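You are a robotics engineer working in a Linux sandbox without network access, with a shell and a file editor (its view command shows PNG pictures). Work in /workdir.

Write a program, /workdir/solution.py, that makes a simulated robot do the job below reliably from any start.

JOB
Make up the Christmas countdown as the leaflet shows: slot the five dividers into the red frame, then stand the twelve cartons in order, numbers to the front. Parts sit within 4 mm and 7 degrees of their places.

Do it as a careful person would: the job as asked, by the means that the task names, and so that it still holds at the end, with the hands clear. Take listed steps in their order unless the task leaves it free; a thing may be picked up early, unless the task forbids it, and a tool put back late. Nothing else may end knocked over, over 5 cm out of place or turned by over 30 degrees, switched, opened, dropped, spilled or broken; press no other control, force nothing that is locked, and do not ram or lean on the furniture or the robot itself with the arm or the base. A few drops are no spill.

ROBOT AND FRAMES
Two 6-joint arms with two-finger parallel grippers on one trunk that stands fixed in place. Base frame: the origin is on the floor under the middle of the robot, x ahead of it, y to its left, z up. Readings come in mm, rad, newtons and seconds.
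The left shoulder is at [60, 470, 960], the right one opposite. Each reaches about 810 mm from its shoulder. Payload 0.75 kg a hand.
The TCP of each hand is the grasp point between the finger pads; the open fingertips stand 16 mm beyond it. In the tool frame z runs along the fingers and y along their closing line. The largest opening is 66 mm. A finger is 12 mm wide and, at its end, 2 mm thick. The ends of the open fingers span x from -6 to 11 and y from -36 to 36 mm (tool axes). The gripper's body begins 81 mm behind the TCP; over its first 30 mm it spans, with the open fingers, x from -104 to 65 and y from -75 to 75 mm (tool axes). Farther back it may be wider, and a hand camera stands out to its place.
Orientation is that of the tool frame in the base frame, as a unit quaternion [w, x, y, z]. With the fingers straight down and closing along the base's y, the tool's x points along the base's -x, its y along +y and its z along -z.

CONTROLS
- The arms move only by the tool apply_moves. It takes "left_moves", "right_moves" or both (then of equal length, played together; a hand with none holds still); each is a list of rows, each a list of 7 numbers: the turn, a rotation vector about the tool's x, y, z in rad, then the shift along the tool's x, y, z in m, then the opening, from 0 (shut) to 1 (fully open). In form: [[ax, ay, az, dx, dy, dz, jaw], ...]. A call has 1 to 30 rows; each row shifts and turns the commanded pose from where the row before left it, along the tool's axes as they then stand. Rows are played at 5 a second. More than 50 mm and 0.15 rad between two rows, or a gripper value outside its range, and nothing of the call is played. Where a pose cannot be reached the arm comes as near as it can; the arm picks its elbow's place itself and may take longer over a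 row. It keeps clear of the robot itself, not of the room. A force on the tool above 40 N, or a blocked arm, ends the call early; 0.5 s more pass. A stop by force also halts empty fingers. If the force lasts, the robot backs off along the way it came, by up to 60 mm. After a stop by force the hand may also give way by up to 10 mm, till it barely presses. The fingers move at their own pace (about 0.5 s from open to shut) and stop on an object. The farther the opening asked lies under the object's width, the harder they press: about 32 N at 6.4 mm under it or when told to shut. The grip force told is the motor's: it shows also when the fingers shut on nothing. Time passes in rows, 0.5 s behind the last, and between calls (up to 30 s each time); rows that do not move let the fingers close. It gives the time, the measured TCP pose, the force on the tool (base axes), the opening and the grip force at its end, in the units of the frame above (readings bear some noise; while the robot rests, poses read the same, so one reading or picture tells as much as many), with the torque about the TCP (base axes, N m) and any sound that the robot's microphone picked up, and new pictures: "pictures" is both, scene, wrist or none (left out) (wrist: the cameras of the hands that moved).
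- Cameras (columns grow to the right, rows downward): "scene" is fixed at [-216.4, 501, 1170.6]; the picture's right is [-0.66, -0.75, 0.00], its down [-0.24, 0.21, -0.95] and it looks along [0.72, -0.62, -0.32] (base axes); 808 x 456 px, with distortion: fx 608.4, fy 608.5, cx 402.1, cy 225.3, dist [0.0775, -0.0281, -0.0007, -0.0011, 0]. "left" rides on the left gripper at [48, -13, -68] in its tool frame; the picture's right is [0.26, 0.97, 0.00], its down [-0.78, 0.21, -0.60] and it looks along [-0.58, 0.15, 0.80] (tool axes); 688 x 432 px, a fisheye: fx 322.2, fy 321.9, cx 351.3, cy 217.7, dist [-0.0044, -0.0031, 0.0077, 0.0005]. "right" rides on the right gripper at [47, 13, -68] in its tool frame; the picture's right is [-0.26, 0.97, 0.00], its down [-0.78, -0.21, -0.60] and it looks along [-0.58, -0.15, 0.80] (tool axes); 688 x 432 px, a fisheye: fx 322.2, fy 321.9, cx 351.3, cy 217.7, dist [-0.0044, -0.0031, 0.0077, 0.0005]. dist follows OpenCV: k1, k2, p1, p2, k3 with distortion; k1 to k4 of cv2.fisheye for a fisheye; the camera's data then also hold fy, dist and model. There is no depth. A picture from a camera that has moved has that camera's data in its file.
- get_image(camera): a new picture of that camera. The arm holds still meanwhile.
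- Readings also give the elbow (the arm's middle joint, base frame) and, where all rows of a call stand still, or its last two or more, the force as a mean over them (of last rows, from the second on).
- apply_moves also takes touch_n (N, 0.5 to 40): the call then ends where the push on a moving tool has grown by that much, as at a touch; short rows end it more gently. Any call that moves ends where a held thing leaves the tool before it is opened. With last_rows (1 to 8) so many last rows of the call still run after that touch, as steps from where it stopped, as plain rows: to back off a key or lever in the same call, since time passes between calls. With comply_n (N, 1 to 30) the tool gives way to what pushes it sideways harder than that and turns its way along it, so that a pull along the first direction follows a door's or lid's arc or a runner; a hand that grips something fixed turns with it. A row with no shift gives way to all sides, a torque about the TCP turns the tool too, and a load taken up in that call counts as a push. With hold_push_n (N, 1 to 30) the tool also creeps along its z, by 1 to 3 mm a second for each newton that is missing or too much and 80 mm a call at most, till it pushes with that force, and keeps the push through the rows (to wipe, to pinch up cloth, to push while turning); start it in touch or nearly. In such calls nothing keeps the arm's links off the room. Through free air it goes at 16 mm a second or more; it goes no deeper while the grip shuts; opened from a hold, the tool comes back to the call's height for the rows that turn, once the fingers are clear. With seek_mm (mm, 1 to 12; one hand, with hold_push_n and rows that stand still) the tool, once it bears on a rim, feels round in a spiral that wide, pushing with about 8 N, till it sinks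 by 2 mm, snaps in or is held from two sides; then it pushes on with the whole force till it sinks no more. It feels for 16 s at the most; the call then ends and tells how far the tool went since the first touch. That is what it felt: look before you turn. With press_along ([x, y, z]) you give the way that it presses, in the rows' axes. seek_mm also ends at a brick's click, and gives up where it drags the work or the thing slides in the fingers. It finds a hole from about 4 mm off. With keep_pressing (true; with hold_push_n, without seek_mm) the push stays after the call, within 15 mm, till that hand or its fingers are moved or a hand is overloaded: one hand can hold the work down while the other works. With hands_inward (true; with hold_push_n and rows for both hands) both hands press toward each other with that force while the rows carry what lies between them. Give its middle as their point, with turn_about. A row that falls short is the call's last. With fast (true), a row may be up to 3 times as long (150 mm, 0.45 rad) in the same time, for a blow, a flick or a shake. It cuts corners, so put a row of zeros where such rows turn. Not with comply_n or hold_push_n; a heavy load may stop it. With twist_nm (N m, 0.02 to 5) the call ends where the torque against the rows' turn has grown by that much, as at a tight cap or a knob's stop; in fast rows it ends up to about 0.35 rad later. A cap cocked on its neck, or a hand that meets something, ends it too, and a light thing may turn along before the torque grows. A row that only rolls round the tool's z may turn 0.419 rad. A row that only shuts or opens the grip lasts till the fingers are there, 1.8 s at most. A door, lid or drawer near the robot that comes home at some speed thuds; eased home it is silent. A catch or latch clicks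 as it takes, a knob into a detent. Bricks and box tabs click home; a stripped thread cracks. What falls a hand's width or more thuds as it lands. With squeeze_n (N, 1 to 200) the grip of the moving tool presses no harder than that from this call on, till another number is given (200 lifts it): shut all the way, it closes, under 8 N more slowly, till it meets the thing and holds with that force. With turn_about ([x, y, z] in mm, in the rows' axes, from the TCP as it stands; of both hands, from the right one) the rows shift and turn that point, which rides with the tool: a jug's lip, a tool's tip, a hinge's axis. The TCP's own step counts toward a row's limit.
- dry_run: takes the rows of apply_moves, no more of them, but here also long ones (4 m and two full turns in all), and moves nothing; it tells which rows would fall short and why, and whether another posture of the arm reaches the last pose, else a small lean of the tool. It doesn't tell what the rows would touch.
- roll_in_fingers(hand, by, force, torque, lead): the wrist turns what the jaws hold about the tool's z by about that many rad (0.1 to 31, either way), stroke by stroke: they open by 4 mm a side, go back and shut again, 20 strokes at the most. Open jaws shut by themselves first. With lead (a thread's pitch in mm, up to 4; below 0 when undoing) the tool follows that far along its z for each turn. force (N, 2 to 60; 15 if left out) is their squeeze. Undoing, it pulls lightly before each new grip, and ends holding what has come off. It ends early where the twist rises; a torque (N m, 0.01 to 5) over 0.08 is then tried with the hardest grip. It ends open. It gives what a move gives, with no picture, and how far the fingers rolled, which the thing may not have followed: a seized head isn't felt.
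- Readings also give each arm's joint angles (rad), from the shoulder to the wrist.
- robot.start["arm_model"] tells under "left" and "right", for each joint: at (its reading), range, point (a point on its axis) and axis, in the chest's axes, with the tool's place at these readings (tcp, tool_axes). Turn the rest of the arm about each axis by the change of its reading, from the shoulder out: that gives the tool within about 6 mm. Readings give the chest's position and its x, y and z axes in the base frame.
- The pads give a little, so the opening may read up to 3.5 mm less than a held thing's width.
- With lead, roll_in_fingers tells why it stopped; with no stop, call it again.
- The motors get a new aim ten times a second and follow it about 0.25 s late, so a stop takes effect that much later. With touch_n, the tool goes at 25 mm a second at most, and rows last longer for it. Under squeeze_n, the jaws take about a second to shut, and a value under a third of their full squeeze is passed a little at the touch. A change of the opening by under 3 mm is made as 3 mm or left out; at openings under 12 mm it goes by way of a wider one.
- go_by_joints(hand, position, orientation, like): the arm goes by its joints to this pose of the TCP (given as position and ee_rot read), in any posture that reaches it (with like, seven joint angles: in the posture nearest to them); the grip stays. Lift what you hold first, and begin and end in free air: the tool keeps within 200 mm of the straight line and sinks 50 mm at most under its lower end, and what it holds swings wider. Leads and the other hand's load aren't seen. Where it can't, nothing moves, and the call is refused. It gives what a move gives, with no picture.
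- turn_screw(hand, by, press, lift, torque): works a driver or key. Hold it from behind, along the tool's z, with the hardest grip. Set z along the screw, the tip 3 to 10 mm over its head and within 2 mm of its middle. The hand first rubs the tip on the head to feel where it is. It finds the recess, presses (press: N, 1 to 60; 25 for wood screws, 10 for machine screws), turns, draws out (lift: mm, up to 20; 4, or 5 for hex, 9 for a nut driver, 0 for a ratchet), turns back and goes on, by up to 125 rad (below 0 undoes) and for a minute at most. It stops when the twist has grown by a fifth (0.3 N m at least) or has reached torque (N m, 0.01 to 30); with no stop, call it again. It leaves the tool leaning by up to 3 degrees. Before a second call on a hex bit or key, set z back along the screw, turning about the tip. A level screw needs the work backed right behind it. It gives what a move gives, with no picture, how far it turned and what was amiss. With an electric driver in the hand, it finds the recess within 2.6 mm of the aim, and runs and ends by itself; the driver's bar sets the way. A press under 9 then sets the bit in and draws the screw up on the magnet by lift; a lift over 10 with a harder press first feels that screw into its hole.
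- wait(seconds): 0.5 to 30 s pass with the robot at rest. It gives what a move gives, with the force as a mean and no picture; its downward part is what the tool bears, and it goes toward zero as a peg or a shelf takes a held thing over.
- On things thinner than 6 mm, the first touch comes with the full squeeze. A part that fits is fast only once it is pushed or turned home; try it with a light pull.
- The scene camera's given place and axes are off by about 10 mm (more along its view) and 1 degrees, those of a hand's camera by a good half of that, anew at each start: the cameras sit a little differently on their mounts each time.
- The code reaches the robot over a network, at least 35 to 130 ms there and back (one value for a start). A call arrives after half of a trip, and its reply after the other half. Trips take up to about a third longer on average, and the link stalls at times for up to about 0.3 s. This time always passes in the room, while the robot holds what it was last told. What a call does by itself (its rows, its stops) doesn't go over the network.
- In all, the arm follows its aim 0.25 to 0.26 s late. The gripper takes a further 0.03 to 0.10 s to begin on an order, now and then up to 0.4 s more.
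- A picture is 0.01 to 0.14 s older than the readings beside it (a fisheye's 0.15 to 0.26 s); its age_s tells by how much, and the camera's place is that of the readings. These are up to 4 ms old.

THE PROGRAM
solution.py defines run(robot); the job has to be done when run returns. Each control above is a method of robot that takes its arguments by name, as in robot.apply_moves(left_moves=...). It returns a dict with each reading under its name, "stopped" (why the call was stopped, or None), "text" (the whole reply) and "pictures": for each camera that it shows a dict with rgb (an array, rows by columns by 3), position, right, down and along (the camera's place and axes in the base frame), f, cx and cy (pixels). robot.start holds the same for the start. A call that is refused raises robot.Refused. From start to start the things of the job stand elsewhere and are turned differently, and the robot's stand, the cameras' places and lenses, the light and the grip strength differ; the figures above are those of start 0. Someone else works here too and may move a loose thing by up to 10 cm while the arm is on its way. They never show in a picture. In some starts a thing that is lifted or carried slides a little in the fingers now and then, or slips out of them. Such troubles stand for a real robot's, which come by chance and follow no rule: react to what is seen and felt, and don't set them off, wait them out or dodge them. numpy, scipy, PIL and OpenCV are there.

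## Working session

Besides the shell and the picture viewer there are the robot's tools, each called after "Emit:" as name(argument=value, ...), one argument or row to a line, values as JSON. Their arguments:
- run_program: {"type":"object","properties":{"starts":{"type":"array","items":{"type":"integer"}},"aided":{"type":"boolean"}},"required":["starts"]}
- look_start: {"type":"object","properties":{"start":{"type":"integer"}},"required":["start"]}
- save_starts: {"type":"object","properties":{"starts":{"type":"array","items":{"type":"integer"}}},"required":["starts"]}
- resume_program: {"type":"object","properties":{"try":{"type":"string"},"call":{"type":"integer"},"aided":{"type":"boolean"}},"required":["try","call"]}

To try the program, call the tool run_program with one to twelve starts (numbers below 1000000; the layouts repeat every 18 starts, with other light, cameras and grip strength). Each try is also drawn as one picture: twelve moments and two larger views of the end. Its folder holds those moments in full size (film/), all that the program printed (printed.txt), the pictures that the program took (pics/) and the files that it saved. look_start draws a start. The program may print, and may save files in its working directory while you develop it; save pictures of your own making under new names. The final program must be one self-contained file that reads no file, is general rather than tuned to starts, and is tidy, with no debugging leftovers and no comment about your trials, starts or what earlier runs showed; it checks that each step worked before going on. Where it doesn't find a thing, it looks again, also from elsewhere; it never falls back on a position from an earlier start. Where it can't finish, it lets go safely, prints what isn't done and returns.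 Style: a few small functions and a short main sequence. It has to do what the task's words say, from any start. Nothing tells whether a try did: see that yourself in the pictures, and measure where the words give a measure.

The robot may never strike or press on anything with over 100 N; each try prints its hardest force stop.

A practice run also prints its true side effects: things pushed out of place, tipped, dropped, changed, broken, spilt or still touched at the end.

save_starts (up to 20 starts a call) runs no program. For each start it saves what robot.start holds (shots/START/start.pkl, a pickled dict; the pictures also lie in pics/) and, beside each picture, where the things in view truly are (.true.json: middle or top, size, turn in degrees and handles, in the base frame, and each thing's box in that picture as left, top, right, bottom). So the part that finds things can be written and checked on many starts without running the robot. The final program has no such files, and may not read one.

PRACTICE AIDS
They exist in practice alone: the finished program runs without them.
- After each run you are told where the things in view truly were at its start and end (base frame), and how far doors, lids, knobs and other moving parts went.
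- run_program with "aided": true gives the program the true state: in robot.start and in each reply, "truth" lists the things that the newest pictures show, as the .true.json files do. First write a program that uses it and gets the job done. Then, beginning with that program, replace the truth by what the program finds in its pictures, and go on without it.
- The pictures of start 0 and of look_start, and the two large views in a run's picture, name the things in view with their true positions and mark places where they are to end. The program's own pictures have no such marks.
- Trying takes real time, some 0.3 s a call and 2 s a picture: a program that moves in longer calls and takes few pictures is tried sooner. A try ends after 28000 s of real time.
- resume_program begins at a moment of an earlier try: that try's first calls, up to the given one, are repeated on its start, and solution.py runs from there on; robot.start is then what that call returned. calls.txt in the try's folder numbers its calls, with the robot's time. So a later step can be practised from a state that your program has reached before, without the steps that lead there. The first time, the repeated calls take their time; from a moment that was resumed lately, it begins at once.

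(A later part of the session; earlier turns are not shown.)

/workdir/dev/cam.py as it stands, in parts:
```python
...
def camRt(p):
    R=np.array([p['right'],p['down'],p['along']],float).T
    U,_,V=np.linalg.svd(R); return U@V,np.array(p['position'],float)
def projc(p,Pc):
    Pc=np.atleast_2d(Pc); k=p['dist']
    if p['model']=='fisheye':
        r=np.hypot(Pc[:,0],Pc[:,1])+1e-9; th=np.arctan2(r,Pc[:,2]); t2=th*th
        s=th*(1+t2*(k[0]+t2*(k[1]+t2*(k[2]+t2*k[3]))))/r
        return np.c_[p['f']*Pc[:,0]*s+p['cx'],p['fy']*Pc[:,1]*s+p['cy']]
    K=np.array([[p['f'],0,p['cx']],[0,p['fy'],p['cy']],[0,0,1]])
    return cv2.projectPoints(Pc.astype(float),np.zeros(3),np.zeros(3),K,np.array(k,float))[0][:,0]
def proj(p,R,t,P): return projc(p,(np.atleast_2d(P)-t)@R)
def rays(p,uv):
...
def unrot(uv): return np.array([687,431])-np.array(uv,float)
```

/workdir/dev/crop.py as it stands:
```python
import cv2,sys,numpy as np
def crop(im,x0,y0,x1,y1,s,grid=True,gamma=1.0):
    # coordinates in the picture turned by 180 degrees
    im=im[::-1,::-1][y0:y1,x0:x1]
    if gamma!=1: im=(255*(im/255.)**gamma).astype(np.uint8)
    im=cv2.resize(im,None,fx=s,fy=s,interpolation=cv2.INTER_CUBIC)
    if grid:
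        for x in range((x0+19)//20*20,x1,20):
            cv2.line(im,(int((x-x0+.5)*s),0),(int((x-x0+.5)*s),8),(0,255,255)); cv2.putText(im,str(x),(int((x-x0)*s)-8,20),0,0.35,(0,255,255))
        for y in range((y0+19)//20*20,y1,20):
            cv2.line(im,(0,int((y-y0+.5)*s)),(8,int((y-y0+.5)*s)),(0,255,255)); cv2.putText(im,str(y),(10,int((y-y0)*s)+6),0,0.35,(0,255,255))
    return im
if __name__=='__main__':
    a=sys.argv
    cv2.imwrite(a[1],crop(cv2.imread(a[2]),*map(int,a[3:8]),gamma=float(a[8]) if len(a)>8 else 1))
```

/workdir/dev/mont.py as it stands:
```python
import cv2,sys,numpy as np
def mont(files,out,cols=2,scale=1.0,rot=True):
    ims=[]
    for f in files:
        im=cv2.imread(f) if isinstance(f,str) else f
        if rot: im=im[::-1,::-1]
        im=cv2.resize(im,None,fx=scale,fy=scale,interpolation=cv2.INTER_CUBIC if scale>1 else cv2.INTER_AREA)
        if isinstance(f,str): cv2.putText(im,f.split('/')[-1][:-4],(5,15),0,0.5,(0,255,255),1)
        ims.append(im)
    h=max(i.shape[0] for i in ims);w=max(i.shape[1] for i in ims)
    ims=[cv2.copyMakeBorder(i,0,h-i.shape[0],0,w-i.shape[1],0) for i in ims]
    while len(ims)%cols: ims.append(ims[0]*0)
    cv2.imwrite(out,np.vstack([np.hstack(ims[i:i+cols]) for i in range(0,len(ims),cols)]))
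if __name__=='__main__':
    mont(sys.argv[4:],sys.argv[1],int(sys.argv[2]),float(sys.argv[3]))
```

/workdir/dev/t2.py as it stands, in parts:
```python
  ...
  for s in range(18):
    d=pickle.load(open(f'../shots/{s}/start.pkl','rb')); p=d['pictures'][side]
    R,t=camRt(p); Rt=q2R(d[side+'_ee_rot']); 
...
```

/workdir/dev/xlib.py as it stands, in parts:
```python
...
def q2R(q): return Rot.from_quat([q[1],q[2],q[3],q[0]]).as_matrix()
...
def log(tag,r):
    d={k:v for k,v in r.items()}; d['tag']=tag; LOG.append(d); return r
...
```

View /workdir/dev/a.png

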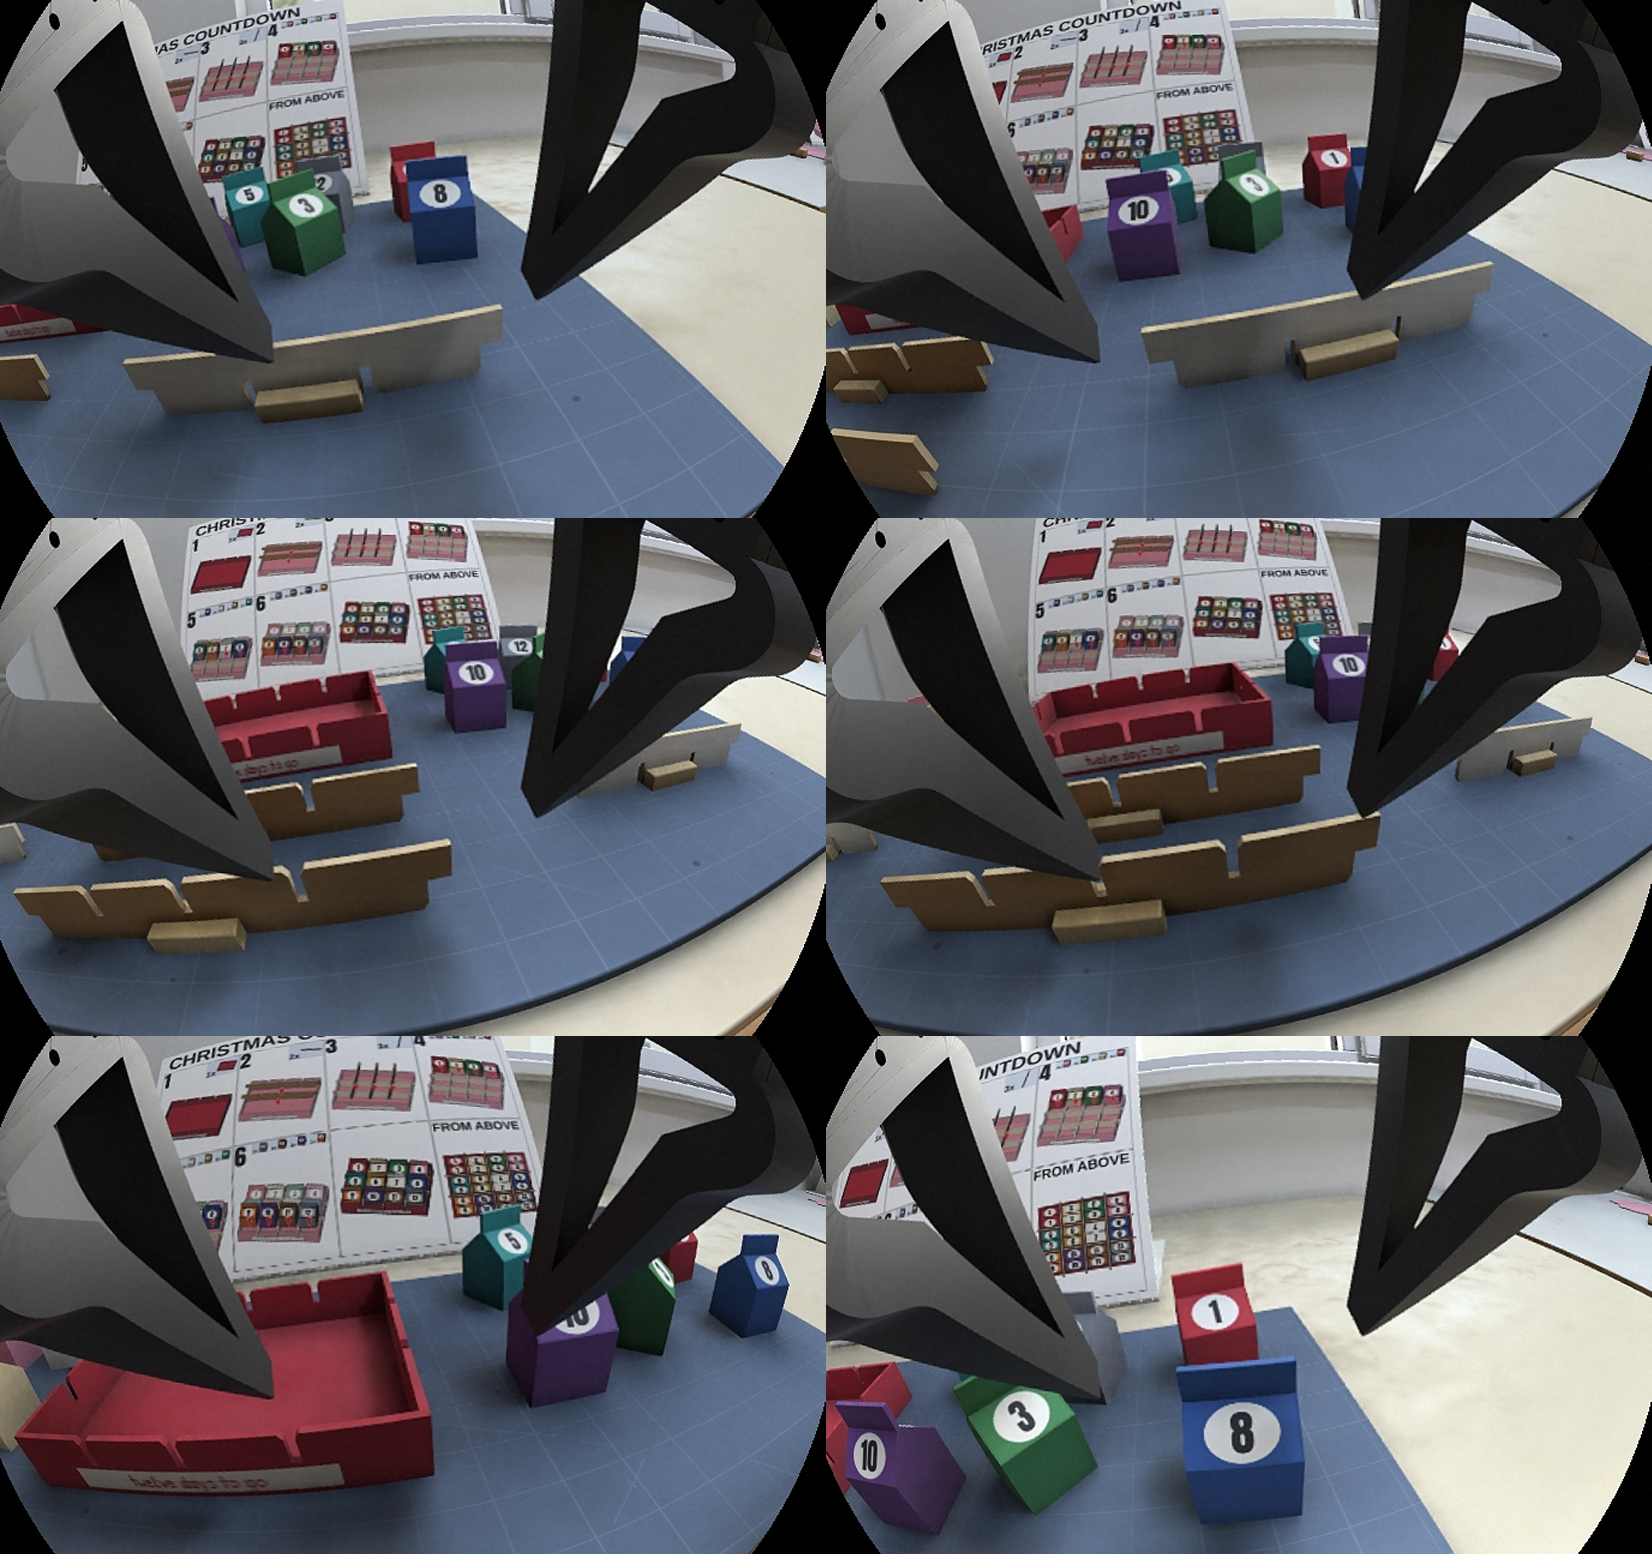

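```bash
cd /workdir/dev; cat > t6.py <<'EOF'
from xlib import *
from crop import crop
L=pickle.load(open('../runs/003_start9/log.pkl','rb'))
F=[r for r in L if r['tag']=='finger']
for r in F: print(r['side'],r['jaw']*66,r[r['side']+'_width'],r[r['side']+'_grasp_force'])
ims=[crop(F[i]['pictures'][F[i]['side']]['rgb'][:,:,::-1].copy(),0,0,688,340,2,gamma=0.55) for i in (7,9)]
cv2.imwrite('a.png',np.vstack(ims))
EOF
python3 t6.py
```

```text
right 66.0 66.0 0.1
right 50.0 49.9 0.0
right 36.0 35.9 0.0
right 20.0 20.0 0.0
right 10.0 9.9 0.0
right 3.0 2.1 0.1
right 0.0 0.0 22.5
left 66.0 66.0 0.1
left 50.0 49.9 0.0
left 36.0 35.9 0.0
left 20.0 20.0 0.1
left 10.0 9.9 0.0
left 3.0 2.1 0.1
left 0.0 0.0 22.8
```

View /workdir/dev/a.png

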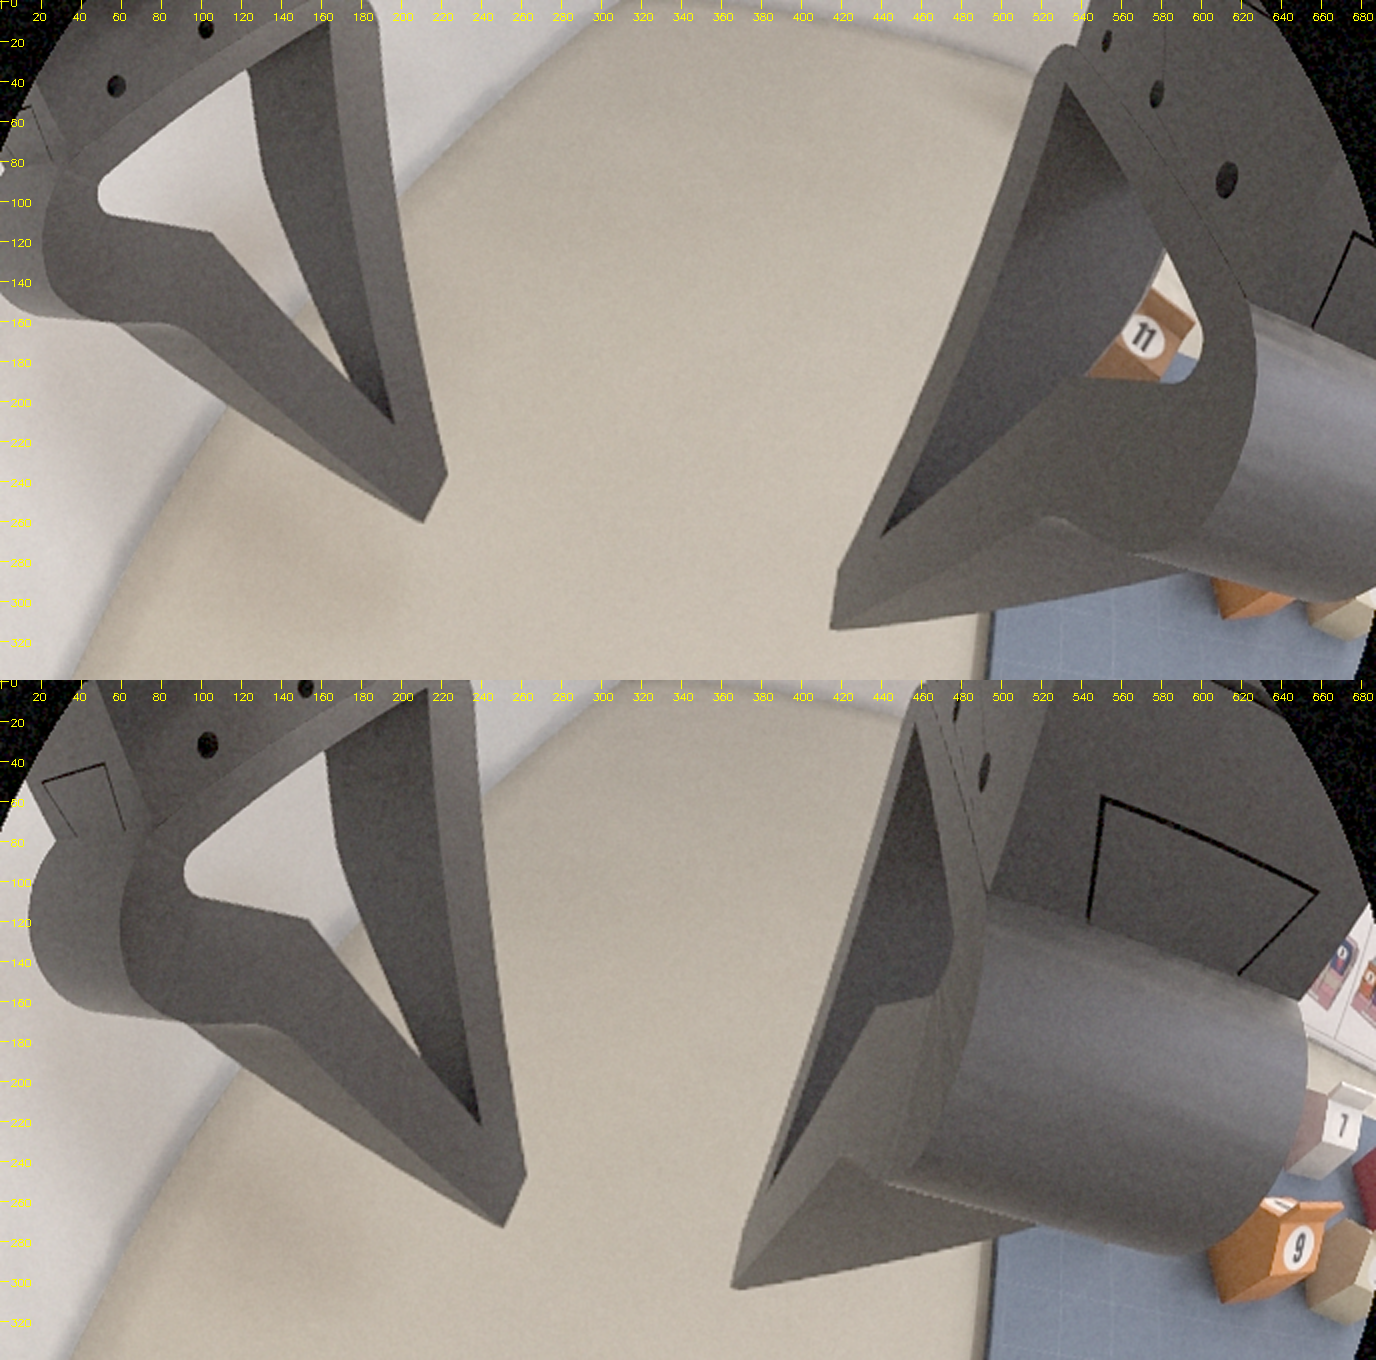

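```bash
cd /workdir/dev; cat > t7.py <<'EOF'
from cam import *
from xlib import q2R
L=pickle.load(open('../runs/003_start9/log.pkl','rb'))
F=[r for r in L if r['tag']=='finger']
r=F[7];p=r['pictures']['left'];R,t=camRt(p);Rt=q2R(r['left_ee_rot']);Rc=Rt.T@R;tc=Rt.T@(t-r['left_position']);print(tc)
names='tipfar tipnear apex kink okink screw topfar'.split()
obs=[(66,1,[(447,473),(423,522),(394,424),(213,233),(172,323),(116,86),(330,18)]),(66,-1,[(839,570),(831,628),(882,537),(1075,377),(1057,515),(1227,179),(1067,82)]),
(36,1,[(526,1175),(503,1227),(481,1125),(309,919),(263,1023),(207,744),None]),(36,-1,[(743,1232),(732,1288),(773,1187),(875,1006),(845,1155),(984,772),(915,725)])]
def f(x):
    R2=Rot.from_rotvec(x[:3]).as_matrix()@Rc; P=x[6:].reshape(-1,3); res=[x[:3]*50,x[3:6]*[5,.01,5]]
    for w,s,uv in obs:
        for k,u in enumerate(uv):
            if u is None: continue
            Q=P[k]*[1,s,1]+[0,s*w/2,0]
            res.append(proj(p,R2,tc+x[3:6],Q)[0]-unrot([u[0]/2-.25,u[1]%680/2-.25]))
    return np.concatenate(res)
s=least_squares(f,np.zeros(6+21));print(np.degrees(s.x[:3]),s.x[3:6],np.abs(s.fun).max())
for n,P in zip(names,s.x[6:].reshape(-1,3)): print(n,P)
R2=Rot.from_rotvec(s.x[:3]).as_matrix()@Rc;t2=tc+s.x[3:6]
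def ony(u,y):
    d=rays(p,unrot([u[0]/2-.25,u[1]%680/2-.25]))[0]@R2.T; return t2+d*(y-t2[1])/d[1]
for u in [(378,25),(390,150),(415,320),(300,425),(250,380),(172,323),(100,320),(60,295),(43,240),(50,190),(65,165),(110,213),(98,195),(108,175),(200,95)]: print(u,ony(u,33))
for u in [(130,1003),(122,930),(135,860),(160,828),(90,1005),(50,985),(30,920),(55,845)]: print(u,ony(u,18),ony(u,18+20))
for u in [(1180,1254),(1250,1225),(1300,1130),(1305,1030)]: print(u,ony(u,-18-18),ony(u,-18-20),ony(u,-18-22))
EOF
python3 t7.py
```

```text
[ 47.81 -13.46 -68.23]
[-0.03 -0.   -0.41] [-0.  -5.1  0. ] 2.375186543708594
tipfar [ 3.83 -0.09 20.26]
tipnear [13.15  0.27 21.08]
apex [6.18 2.35 3.24]
kink [ 14.75   6.04 -38.62]
okink [ 24.51   5.52 -35.04]
screw [ 16.44   7.72 -57.33]
topfar [-12.89   7.08 -50.43]
(378, 25) [-13.09  33.   -48.91]
(390, 150) [ -9.49  33.   -33.23]
(415, 320) [-3.6 33.  -8.9]
(300, 425) [ 21.01  33.   -15.85]
(250, 380) [ 23.02  33.   -26.15]
(172, 323) [ 26.62  33.   -38.15]
(100, 320) [ 32.03  33.   -44.06]
(60, 295) [ 33.57  33.   -48.4 ]
(43, 240) [ 32.2   33.   -52.75]
(50, 190) [ 29.61  33.   -55.38]
(65, 165) [ 27.54  33.   -56.11]
(110, 213) [ 26.16  33.   -50.3 ]
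(98, 195) [ 26.31  33.   -52.25]
(108, 175) [ 24.69  33.   -52.99]
(200, 95) [ 13.26  33.   -53.47]
(130, 1003) [ 35.16  18.   -49.34] [ 28.24  38.   -39.  ]
(122, 930) [ 32.99  18.   -53.19] [ 24.89  38.   -44.97]
(135, 860) [ 30.01  18.   -56.  ] [ 20.27  38.   -49.31]
(160, 828) [ 27.52  18.   -56.55] [ 16.42  38.   -50.16]
(90, 1005) [ 37.31  18.   -51.4 ] [ 31.56  38.   -42.19]
(50, 985) [ 38.53  18.   -54.22] [ 33.45  38.   -46.56]
(30, 920) [ 37.36  18.   -57.8 ] [ 31.64  38.   -52.1 ]
(55, 845) [ 33.95  18.   -60.03] [ 26.37  38.   -55.54]
(1180, 1254) [ 35.97 -36.   -49.31] [ 34.62 -38.   -47.14] [ 33.26 -40.   -44.97]
(1250, 1225) [ 36.91 -36.   -53.45] [ 35.66 -38.   -51.76] [ 34.41 -40.   -50.07]
(1300, 1130) [ 35.28 -36.   -56.84] [ 33.84 -38.   -55.53] [ 32.4  -40.   -54.23]
(1305, 1030) [ 32.45 -36.   -58.66] [ 30.69 -38.   -57.56] [ 28.93 -40.   -56.46]
```

```bash
cd /workdir/dev; cat > bafit.py <<'EOF'
# development: multi-view edge fit with shape parameters
from cam import *
from scipy.spatial import ConvexHull
from scipy.sparse import lil_matrix
def T4(R=None,t=(0,0,0)):
    T=np.eye(4); T[:3,3]=t
    if R is not None: T[:3,:3]=R
    return T
def ex(d): return T4(Rot.from_rotvec(d[:3]).as_matrix(),d[3:])
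def ap(T,P): return np.asarray(P)@T[:3,:3].T+T[:3,3]
inv=np.linalg.inv
def hull(P):
    e=ConvexHull(np.array(P,float)).equations; return np.unique(e.round(6),axis=0)
def box(a,b): return hull([[x,y,z] for x in (a[0],b[0]) for y in (a[1],b[1]) for z in (a[2],b[2])])
def hidden(c,P,lumps,eps=0.25):
    out=np.zeros(len(P),bool); D=P-c
    for E in lumps:
        a=E[:,:3]@c+E[:,3]+eps; b=D@E[:,:3].T
        with np.errstate(divide='ignore',invalid='ignore'): t=-a/b
        lo=np.where(b<0,t,0).max(1); hi=np.minimum(np.where(b>=0,t,1).min(1),1)
        out|=lo<hi
    return out
def prism(out,lo,hi,ax):
    # out: outline (u,z); extruded along the other horizontal axis; ax=0: u along x
    def P(u,v,z): return [u,v,z] if ax==0 else [v,u,z]
    E=[]
    for a,b in zip(out,out[1:]+out[:1]):
        E+=[(P(a[0],v,a[1]),P(b[0],v,b[1])) for v in (lo,hi)]+[(P(a[0],lo,a[1]),P(a[0],hi,a[1]))]
    return E
def notch(c,w,top,d,ch,chz,s=1): return [(c-w/2-ch,top),(c-w/2,top-s*chz),(c-w/2,top-s*d),(c+w/2,top-s*d),(c+w/2,top-s*chz),(c+w/2+ch,top)]
def frame(p):
    E=[];Lm=[];hx,hy,H,t=p['fx'],p['fy'],p['fh'],p['ft']
    for ax,(half,off,cs) in enumerate(((hx,hy,[-p['px']/2,p['px']/2]),(hy,hx,[-p['py'],0,p['py']]))):
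        def P(u,v,z): return [u,v,z] if ax==0 else [v,u,z]
        mid=sum((notch(c,p['nw'],H,p['nd'],p['ch'],p['chz']) for c in cs),[])
        for s in (-1,1):
            for v,h,z0 in ((s*off,half,0),(s*(off-t),half-t,p['ff'])):
                o=[(-h,H)]+mid+[(h,H),(h,z0),(-h,z0)]
                E+=[(P(a[0],v,a[1]),P(b[0],v,b[1])) for a,b in zip(o,o[1:])]
                if ax==0: E.append((P(-h,v,H),P(-h,v,z0)))
                else: E.pop(-2)
            E+=[(P(a[0],s*off,a[1]),P(a[0],s*(off-t),a[1])) for a in mid]
            Lm.append(box(P(-half,s*off,0),P(half,s*(off-t),H-p['nd'])))
            k=[-half-p['nw']/2]+cs+[half+p['nw']/2]
            for a,b in zip(k,k[1:]): Lm.append(box(P(a+p['nw']/2,s*off,0),P(b-p['nw']/2,s*(off-t),H)))
    Lm.append(box((-hx,-hy,0),(hx,hy,p['ff'])))
    return E,Lm
def divider(p,long):
    k='l' if long else 's'; L,B,H,S,t=p[k+'L'],p[k+'B'],p[k+'H'],p[k+'S'],p['dt']/2; d=p[k+'d']
    if long: cs=[-p['py'],0,p['py']]; top=sum((notch(c,p['sw'],H,d,p['dch'],p['dchz']) for c in cs),[]); bot=[]
    else: cs=[-p['px']/2,p['px']/2]; top=[]; bot=sum((notch(c,p['ssw'],0,d,p['sch'],p['schz'],-1) for c in cs),[])[::-1]
    o=[(-L,H)]+top+[(L,H),(L,S),(B,S),(B,0)]+bot+[(-B,0),(-B,S),(-L,S)]
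    Lm=[box((-t,-L,S),(t,-B+1,H)),box((-t,L,S),(t,B-1,H)),box((-t,-B,0 if long else d),(t,B,H-d if long else H))]
    kk=[-B-2]+cs+[B+2]
    for a,b in zip(kk,kk[1:]): Lm.append(box((-t,a+2,0),(t,b-2,H)))
    return prism(o,-t,t,1),Lm
def stand(p):
    E=[];Lm=[]
    for s in (-1,1):
        a,b=s*p['sg'],s*p['so']; E+=prism([(a,0),(b,0),(b,p['sh']),(a,p['sh'])],-p['sl'],p['sl'],0); Lm.append(box((a,-p['sl'],0),(b,p['sl'],p['sh'])))
    return E,Lm
def carton(p):
    w,l,e,r,t,H,fl=p['cw'],p['cl'],p['ce'],p['cr'],p['ct'],p['cH'],p['cf']
    o=[(t,r),(w,e),(w,0),(-w,0),(-w,e),(-t,r)]
    E=prism(o,-l,l,0)[:-3]+[([-t,-l,r],[-t,l,r])]
    E+=[x for i,x in enumerate(prism([(-t,r),(-t,H),(t,H),(t,r)],-fl,fl,0)[:9]) if i!=2]
    up=np.array([w-t,0,e-r]);up=up/np.linalg.norm(up)
    for s in (-1,1):
        c=np.array([t,0,r])+up*p['cc']
        ring=[(c+up*p['cR']*np.cos(a)+np.array([0,p['cR']*np.sin(a),0]))*[s,1,1] for a in np.linspace(0,2*np.pi,25)]
        E+=list(zip(ring,ring[1:]))
    return E,[hull([[u,v,z] for u,z in o for v in (-l,l)]),box((-t,-fl,r-1),(t,fl,H))]
def layout(E,step=3,margin=0.8):
    idx=[];fr=[]
    for i,(a,b) in enumerate(E):
        l=np.linalg.norm(np.subtract(b,a)); n=max(1,int(l/step))
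        for k in range(n): idx.append(i);fr.append((k+.5)/n)
    return np.array(idx),np.array(fr)
def points(E,lay):
    E=np.array(E,float);a,b=E[lay[0],0],E[lay[0],1];d=b-a
    return a+d*lay[1][:,None],d/(np.linalg.norm(d,axis=1,keepdims=True)+1e-9)
def prep(p):
    if 'img' not in p: p['img']=cv2.GaussianBlur(p['rgb'].astype(np.float32),(0,0),0.6)
def profile(p,uv,n,R,st=0.5):
    prep(p); o=np.arange(-R-st*2,R+st*2+.01,st); tg=n[:,::-1]*[1,-1]
    acc=0
    for k in (-1,0,1):
        m=(uv[:,None]+o[None,:,None]*n[:,None]+k*tg[:,None]).astype(np.float32)
        acc=acc+cv2.remap(p['img'],m[...,0],m[...,1],cv2.INTER_CUBIC,borderMode=cv2.BORDER_REPLICATE)/3
    g=np.linalg.norm(acc[:,2:]-acc[:,:-2],axis=2)
    return o[1:-1],g,acc[:,1:-1]
def peaks(o,g,R):
    pk=(g[:,1:-1]>=g[:,2:])&(g[:,1:-1]>g[:,:-2]); oo=o[1:-1]
    sc=np.where(pk,np.sqrt(g[:,1:-1])*np.exp(-.5*(oo/(R*.6))**2),0); k=sc.argmax(1)+1; i=np.arange(len(g))
    a,b,c=g[i,k-1],g[i,k],g[i,k+1]
    off=o[k]+(o[1]-o[0])*.5*(a-c)/np.minimum(a-2*b+c,-1e-6)
    return off,np.where(sc.max(1)>0,b,0)
def inimg(uv): return (uv[:,0]>3)&(uv[:,0]<684)&(uv[:,1]>3)&(uv[:,1]<428)&(np.hypot(uv[:,0]-351,uv[:,1]-218)<345)
def draw(p,uvs,s=2,cols=None):
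    im=cv2.resize(p['rgb'][:,:,::-1],None,fx=s,fy=s,interpolation=cv2.INTER_CUBIC)
    for k,uv in enumerate(uvs):
        for u in uv: cv2.circle(im,(int(round(((u[0]+.5)*s-.5)*8)),int(round(((u[1]+.5)*s-.5)*8))),6,[(0,255,0),(0,255,255),(255,0,255),(255,255,0)][k%4],-1,cv2.LINE_AA,3)
    return im
EOF
cat > fing.py <<'EOF'
from bafit import *
from xlib import q2R
from mont import mont
views=[]
def add(r,side,key):
    p=r['pictures'][side];R,t=camRt(p);Rt=q2R(r[side+'_ee_rot'])
    views.append(dict(p=p,w=r[side+'_width'],key=key,side=side,T=T4(Rt.T@R,Rt.T@(t-r[side+'_position']))))
for s in range(18):
    d=pickle.load(open(f'../shots/{s}/start.pkl','rb'))
    for side in ('left','right'): add(d,side,(s,side))
for r in pickle.load(open('../runs/003_start9/log.pkl','rb')):
    if r['tag']=='finger' and r['jaw']>.1: add(r,r['side'],(9,r['side']))
for side in ('left','right'):
    Ts=[v['T'] for v in views[:36] if v['side']==side]; T=T4(Rot.from_matrix([T[:3,:3] for T in Ts]).mean().as_matrix(),np.mean([T[:3,3] for T in Ts],0)); print(side,T[:3,3],Rot.from_matrix(T[:3,:3]).as_rotvec().round(4).tolist())
    for v in views:
        if v['side']==side: v['T']=T
keys=sorted({v['key'] for v in views})
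# tipfar, tipnear, topfar(inner), outer tip, outer knuckle point
V0=np.array([[-2,0,16],[7,0,16],[-18,0,-50],[7,1.5,16],[19,15,-42]],float)
V0[2]=[-19,0,-53]
def edges(V,w):
    E=[]
    for s in (-1,1):
        W=V*[1,s,1]+[0,s*w/2,0]
        E+=[(W[0],W[0]+(W[2]-W[0])*.75),(W[0],W[1]),(W[3],W[3]+(W[4]-W[3])*.75)]
    return E
lay=layout(edges(V0,66),1.5)
def geo(v,V,d):
    P,D=points(edges(V,v['w']),lay); C=v['T'].copy(); C[:3,:3]=Rot.from_rotvec(d[:3]).as_matrix()@C[:3,:3]; C[:3,3]+=d[3:]
    Ci=inv(C); uv=projc(v['p'],ap(Ci,P)); t=projc(v['p'],ap(Ci,P+D*.1))-uv; t/=np.linalg.norm(t,axis=1,keepdims=True)
    return uv,t[:,::-1]*[1,-1]
M={k:np.zeros(6) for k in keys}
if __name__=='__main__':
  # coarse: translation by random search on the edge strength
  rng=np.random.default_rng(0)
  for v in views[:36]:
    prep(v['p']); g=np.log(v['p']['img'].mean(2)+15); best=np.zeros(6)
    for sig,sd,n in ((5,4,600),(2.5,1.5,300),(1.2,.5,200)):
        b=cv2.GaussianBlur(g,(0,0),sig); gx,gy=cv2.Sobel(b,-1,1,0),cv2.Sobel(b,-1,0,1); sc=[];c=[]
        for i in range(n):
            d=best+np.r_[0,0,0,rng.normal(0,sd,3)]; uv,nn=geo(v,V0,d); u=np.clip(uv.round().astype(int),0,[687,431])
            sgn=np.array([1,-1,-1,-1,1,1])[lay[0]]
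            e=(gx[u[:,1],u[:,0]]*nn[:,0]+gy[u[:,1],u[:,0]]*nn[:,1])*sgn
            sc.append(np.tanh(np.abs(e)*sig).mean());c.append(d)
        best=c[int(np.argmax(sc))]
    M[v['key']]=best
  V=V0.copy()
  for R in (6,4,3,2,2):
    for v in views:
        uv,n=geo(v,V,M[v['key']]); o,g,_=profile(v['p'],uv,n,R); off,st=peaks(o,g,R)
        v['q']=uv+n*off[:,None];v['n']=n;v['wt']=np.minimum(st/15,1)*inimg(uv)
    def unpack(x):
        V=V0.copy(); V[0,0]+=x[0];V[1,0]+=x[1];V[2,0]+=x[2];V[3,:2]+=x[3:5];V[4,:2]+=x[5:7];V[2,1]+=x[7];V[:2,1]+=x[8];V[1,2]+=x[9]; return V,x[10:].reshape(-1,6)
    def f(x):
        V,m=unpack(x); res=[(m/[.007,.007,.007,3,3,3]).ravel()*.7,x[:10]/5]
        for v in views: res.append(((geo(v,V,m[keys.index(v['key'])])[0]-v['q'])*v['n']).sum(1)*v['wt'])
        return np.concatenate(res)
    if R==6: x=np.r_[np.zeros(10),np.concatenate([M[k] for k in keys])]
    N=len(lay[0]);sp=lil_matrix((len(f(x)),len(x)));n0=len(x)
    for i in range(len(x)-10): sp[i,10+i]=1
    sp[len(x)-10:,:10]=1
    for j,v in enumerate(views): k=10+6*keys.index(v['key']); sp[n0+j*N:n0+(j+1)*N,k:k+6]=1
    from scipy.optimize._numdiff import approx_derivative
    for it in range(6):
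        r=f(x);J=approx_derivative(f,x,sparsity=sp,method='2-point').toarray(); w=np.ones(len(r)); w[n0:]=1/(1+(r[n0:]/.5)**2)
        x=x-np.linalg.solve(J.T@(J*w[:,None]),J.T@(w*r))
    V,m=unpack(x);M=dict(zip(keys,m)); print(R,np.median(np.abs(r[n0:])))
  print(V); 
  for j,v in enumerate(views): print(v['key'],v['w'],np.degrees(M[v['key']][:3]),M[v['key']][3:],np.abs(r[n0+j*N:n0+(j+1)*N]).mean().round(2))
  print(m.mean(0),m.std(0),np.degrees(m[:,:3].std(0)))
  pickle.dump((V,M),open('fing.pkl','wb'))
  mont([draw(v['p'],[geo(v,V,M[v['key']])[0]],1) for v in views[:4]+views[37:41]+views[-1:]],'a.png',3,.8)
EOF
time python3 fing.py
```

```text
left [ 47.52 -12.92 -68.4 ] [-0.5438, -0.4181, 1.2638]
right [ 47.83  12.71 -67.09] [-0.4478, -0.5825, 1.7594]
6 0.21993298450937082
4 0.10865893582427338
3 0.10014416732853354
2 0.09556634230037214
2 0.09531743869088372
[[ -0.61  -0.05  16.  ]
 [  9.32  -0.05  15.98]
 [-25.8    6.97 -53.  ]
 [  9.2    2.05  16.  ]
 [ 20.79  27.25 -42.  ]]
(0, 'left') 66.0 [-0.3  -0.02 -0.02] [-2.77 -5.1   5.99] 0.13
(0, 'right') 66.0 [ 0.15  0.37 -0.2 ] [-1.52  3.05  1.21] 0.08
(1, 'left') 66.0 [ 0.05 -0.08 -0.2 ] [ 2.56  2.02 -1.73] 0.15
(1, 'right') 66.0 [ 0.13  0.65 -0.51] [-4.78  3.45  4.34] 0.11
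(2, 'left') 66.1 [-0.14  0.08  0.1 ] [ 2.63  1.58 -0.37] 0.1
(2, 'right') 66.1 [ 0.11 -0.2  -0.31] [-3.56 -2.46 -6.42] 0.13
(3, 'left') 65.9 [ 0.01 -0.3   0.03] [ 0.08 -1.94  7.72] 0.1
(3, 'right') 65.9 [-0.12  0.18 -0.42] [-2.83 -2.04  5.  ] 0.16
(4, 'left') 65.9 [-0.06 -0.25  0.35] [-4.62  2.31  3.41] 0.13
(4, 'right') 65.9 [-0.59 -0.47 -1.22] [ 0.75 -2.34  6.32] 0.2
(5, 'left') 65.9 [-0.03  0.18 -0.05] [  4.34  -4.08 -10.45] 0.15
(5, 'right') 65.9 [-0.19  0.    0.49] [-1.37  5.09 -3.85] 0.16
(6, 'left') 65.9 [-0.06 -0.58  0.14] [-8.25  2.25  4.46] 0.13
(6, 'right') 65.9 [0.13 0.28 0.18] [ 6.61 -2.57 -1.14] 0.11
(7, 'left') 66.0 [ 0.28 -0.42  0.5 ] [-7.72 -1.15 -4.8 ] 0.25
(7, 'right') 66.0 [0.14 0.18 0.06] [-1.3   3.57  2.82] 0.17
(8, 'left') 65.9 [-0.41 -0.64  0.38] [ 7.54  4.07 -3.68] 0.1
(8, 'right') 65.9 [ 0.25  0.   -0.41] [-1.57  0.55  2.7 ] 0.15
(9, 'left') 66.0 [-0.1  -0.4  -0.13] [-3.   -5.81 -4.65] 0.14
(9, 'right') 66.0 [-0.19 -0.14 -0.29] [-1.02 -1.34  0.69] 0.17
(10, 'left') 66.0 [-0.29 -0.5  -0.29] [-1.95  1.97 -6.03] 0.15
(10, 'right') 66.0 [-0.19 -0.37  0.01] [ 2.82  5.32 -5.57] 0.13
(11, 'left') 65.9 [-0.03  0.54  0.16] [-1.09 -0.29 -5.63] 0.17
(11, 'right') 65.9 [ 0.16 -0.18 -0.43] [-1.57 -3.49  2.59] 0.14
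(12, 'left') 66.0 [-0.01  0.24 -0.28] [-0.37 -1.86 12.77] 0.11
(12, 'right') 66.0 [-0.31  0.29  0.05] [-4.85 -0.42  2.74] 0.17
(13, 'left') 66.0 [-0.42 -0.27 -0.47] [1.63 7.57 2.03] 0.12
(13, 'right') 66.0 [ 0.09  0.19 -0.34] [ 0.03 -3.8  10.21] 0.17
(14, 'left') 66.1 [0.19 0.   0.23] [  6.42  -1.13 -10.75] 0.12
(14, 'right') 66.1 [-0.38 -0.4  -1.74] [ 8.14 -8.38 -2.92] 0.27
(15, 'left') 65.9 [-0.54 -0.13  0.28] [-5.99 -3.96  1.18] 0.11
(15, 'right') 65.9 [ 0.49  0.16 -1.01] [-2.8  -9.45 -0.67] 0.4
(16, 'left') 65.9 [-0.38  0.59 -0.33] [ 8.96 -2.53 -9.24] 0.14
(16, 'right') 65.9 [-0.11  0.15 -1.54] [ 4.83 -6.37 -0.93] 0.15
(17, 'left') 66.0 [-0.1   0.4  -0.04] [-0.86  1.35 -8.73] 0.15
(17, 'right') 66.0 [0.21 0.44 0.25] [ 5.79  0.9  -9.01] 0.1
(9, 'right') 66.0 [-0.19 -0.14 -0.29] [-1.02 -1.34  0.69] 0.11
(9, 'right') 49.9 [-0.19 -0.14 -0.29] [-1.02 -1.34  0.69] 0.13
(9, 'right') 35.9 [-0.19 -0.14 -0.29] [-1.02 -1.34  0.69] 0.13
(9, 'right') 20.0 [-0.19 -0.14 -0.29] [-1.02 -1.34  0.69] 0.24
(9, 'right') 9.9 [-0.19 -0.14 -0.29] [-1.02 -1.34  0.69] 0.22
(9, 'left') 66.0 [-0.1  -0.4  -0.13] [-3.   -5.81 -4.65] 0.12
(9, 'left') 49.9 [-0.1  -0.4  -0.13] [-3.   -5.81 -4.65] 0.12
(9, 'left') 35.9 [-0.1  -0.4  -0.13] [-3.   -5.81 -4.65] 0.12
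(9, 'left') 20.0 [-0.1  -0.4  -0.13] [-3.   -5.81 -4.65] 0.14
(9, 'left') 9.9 [-0.1  -0.4  -0.13] [-3.   -5.81 -4.65] 0.13
[-0.   -0.   -0.   -0.02 -0.71 -0.57] [0.   0.01 0.01 4.35 3.83 5.77] [0.24 0.34 0.51]
real	0m11.257s
user	0m14.132s
sys	0m0.356s
```

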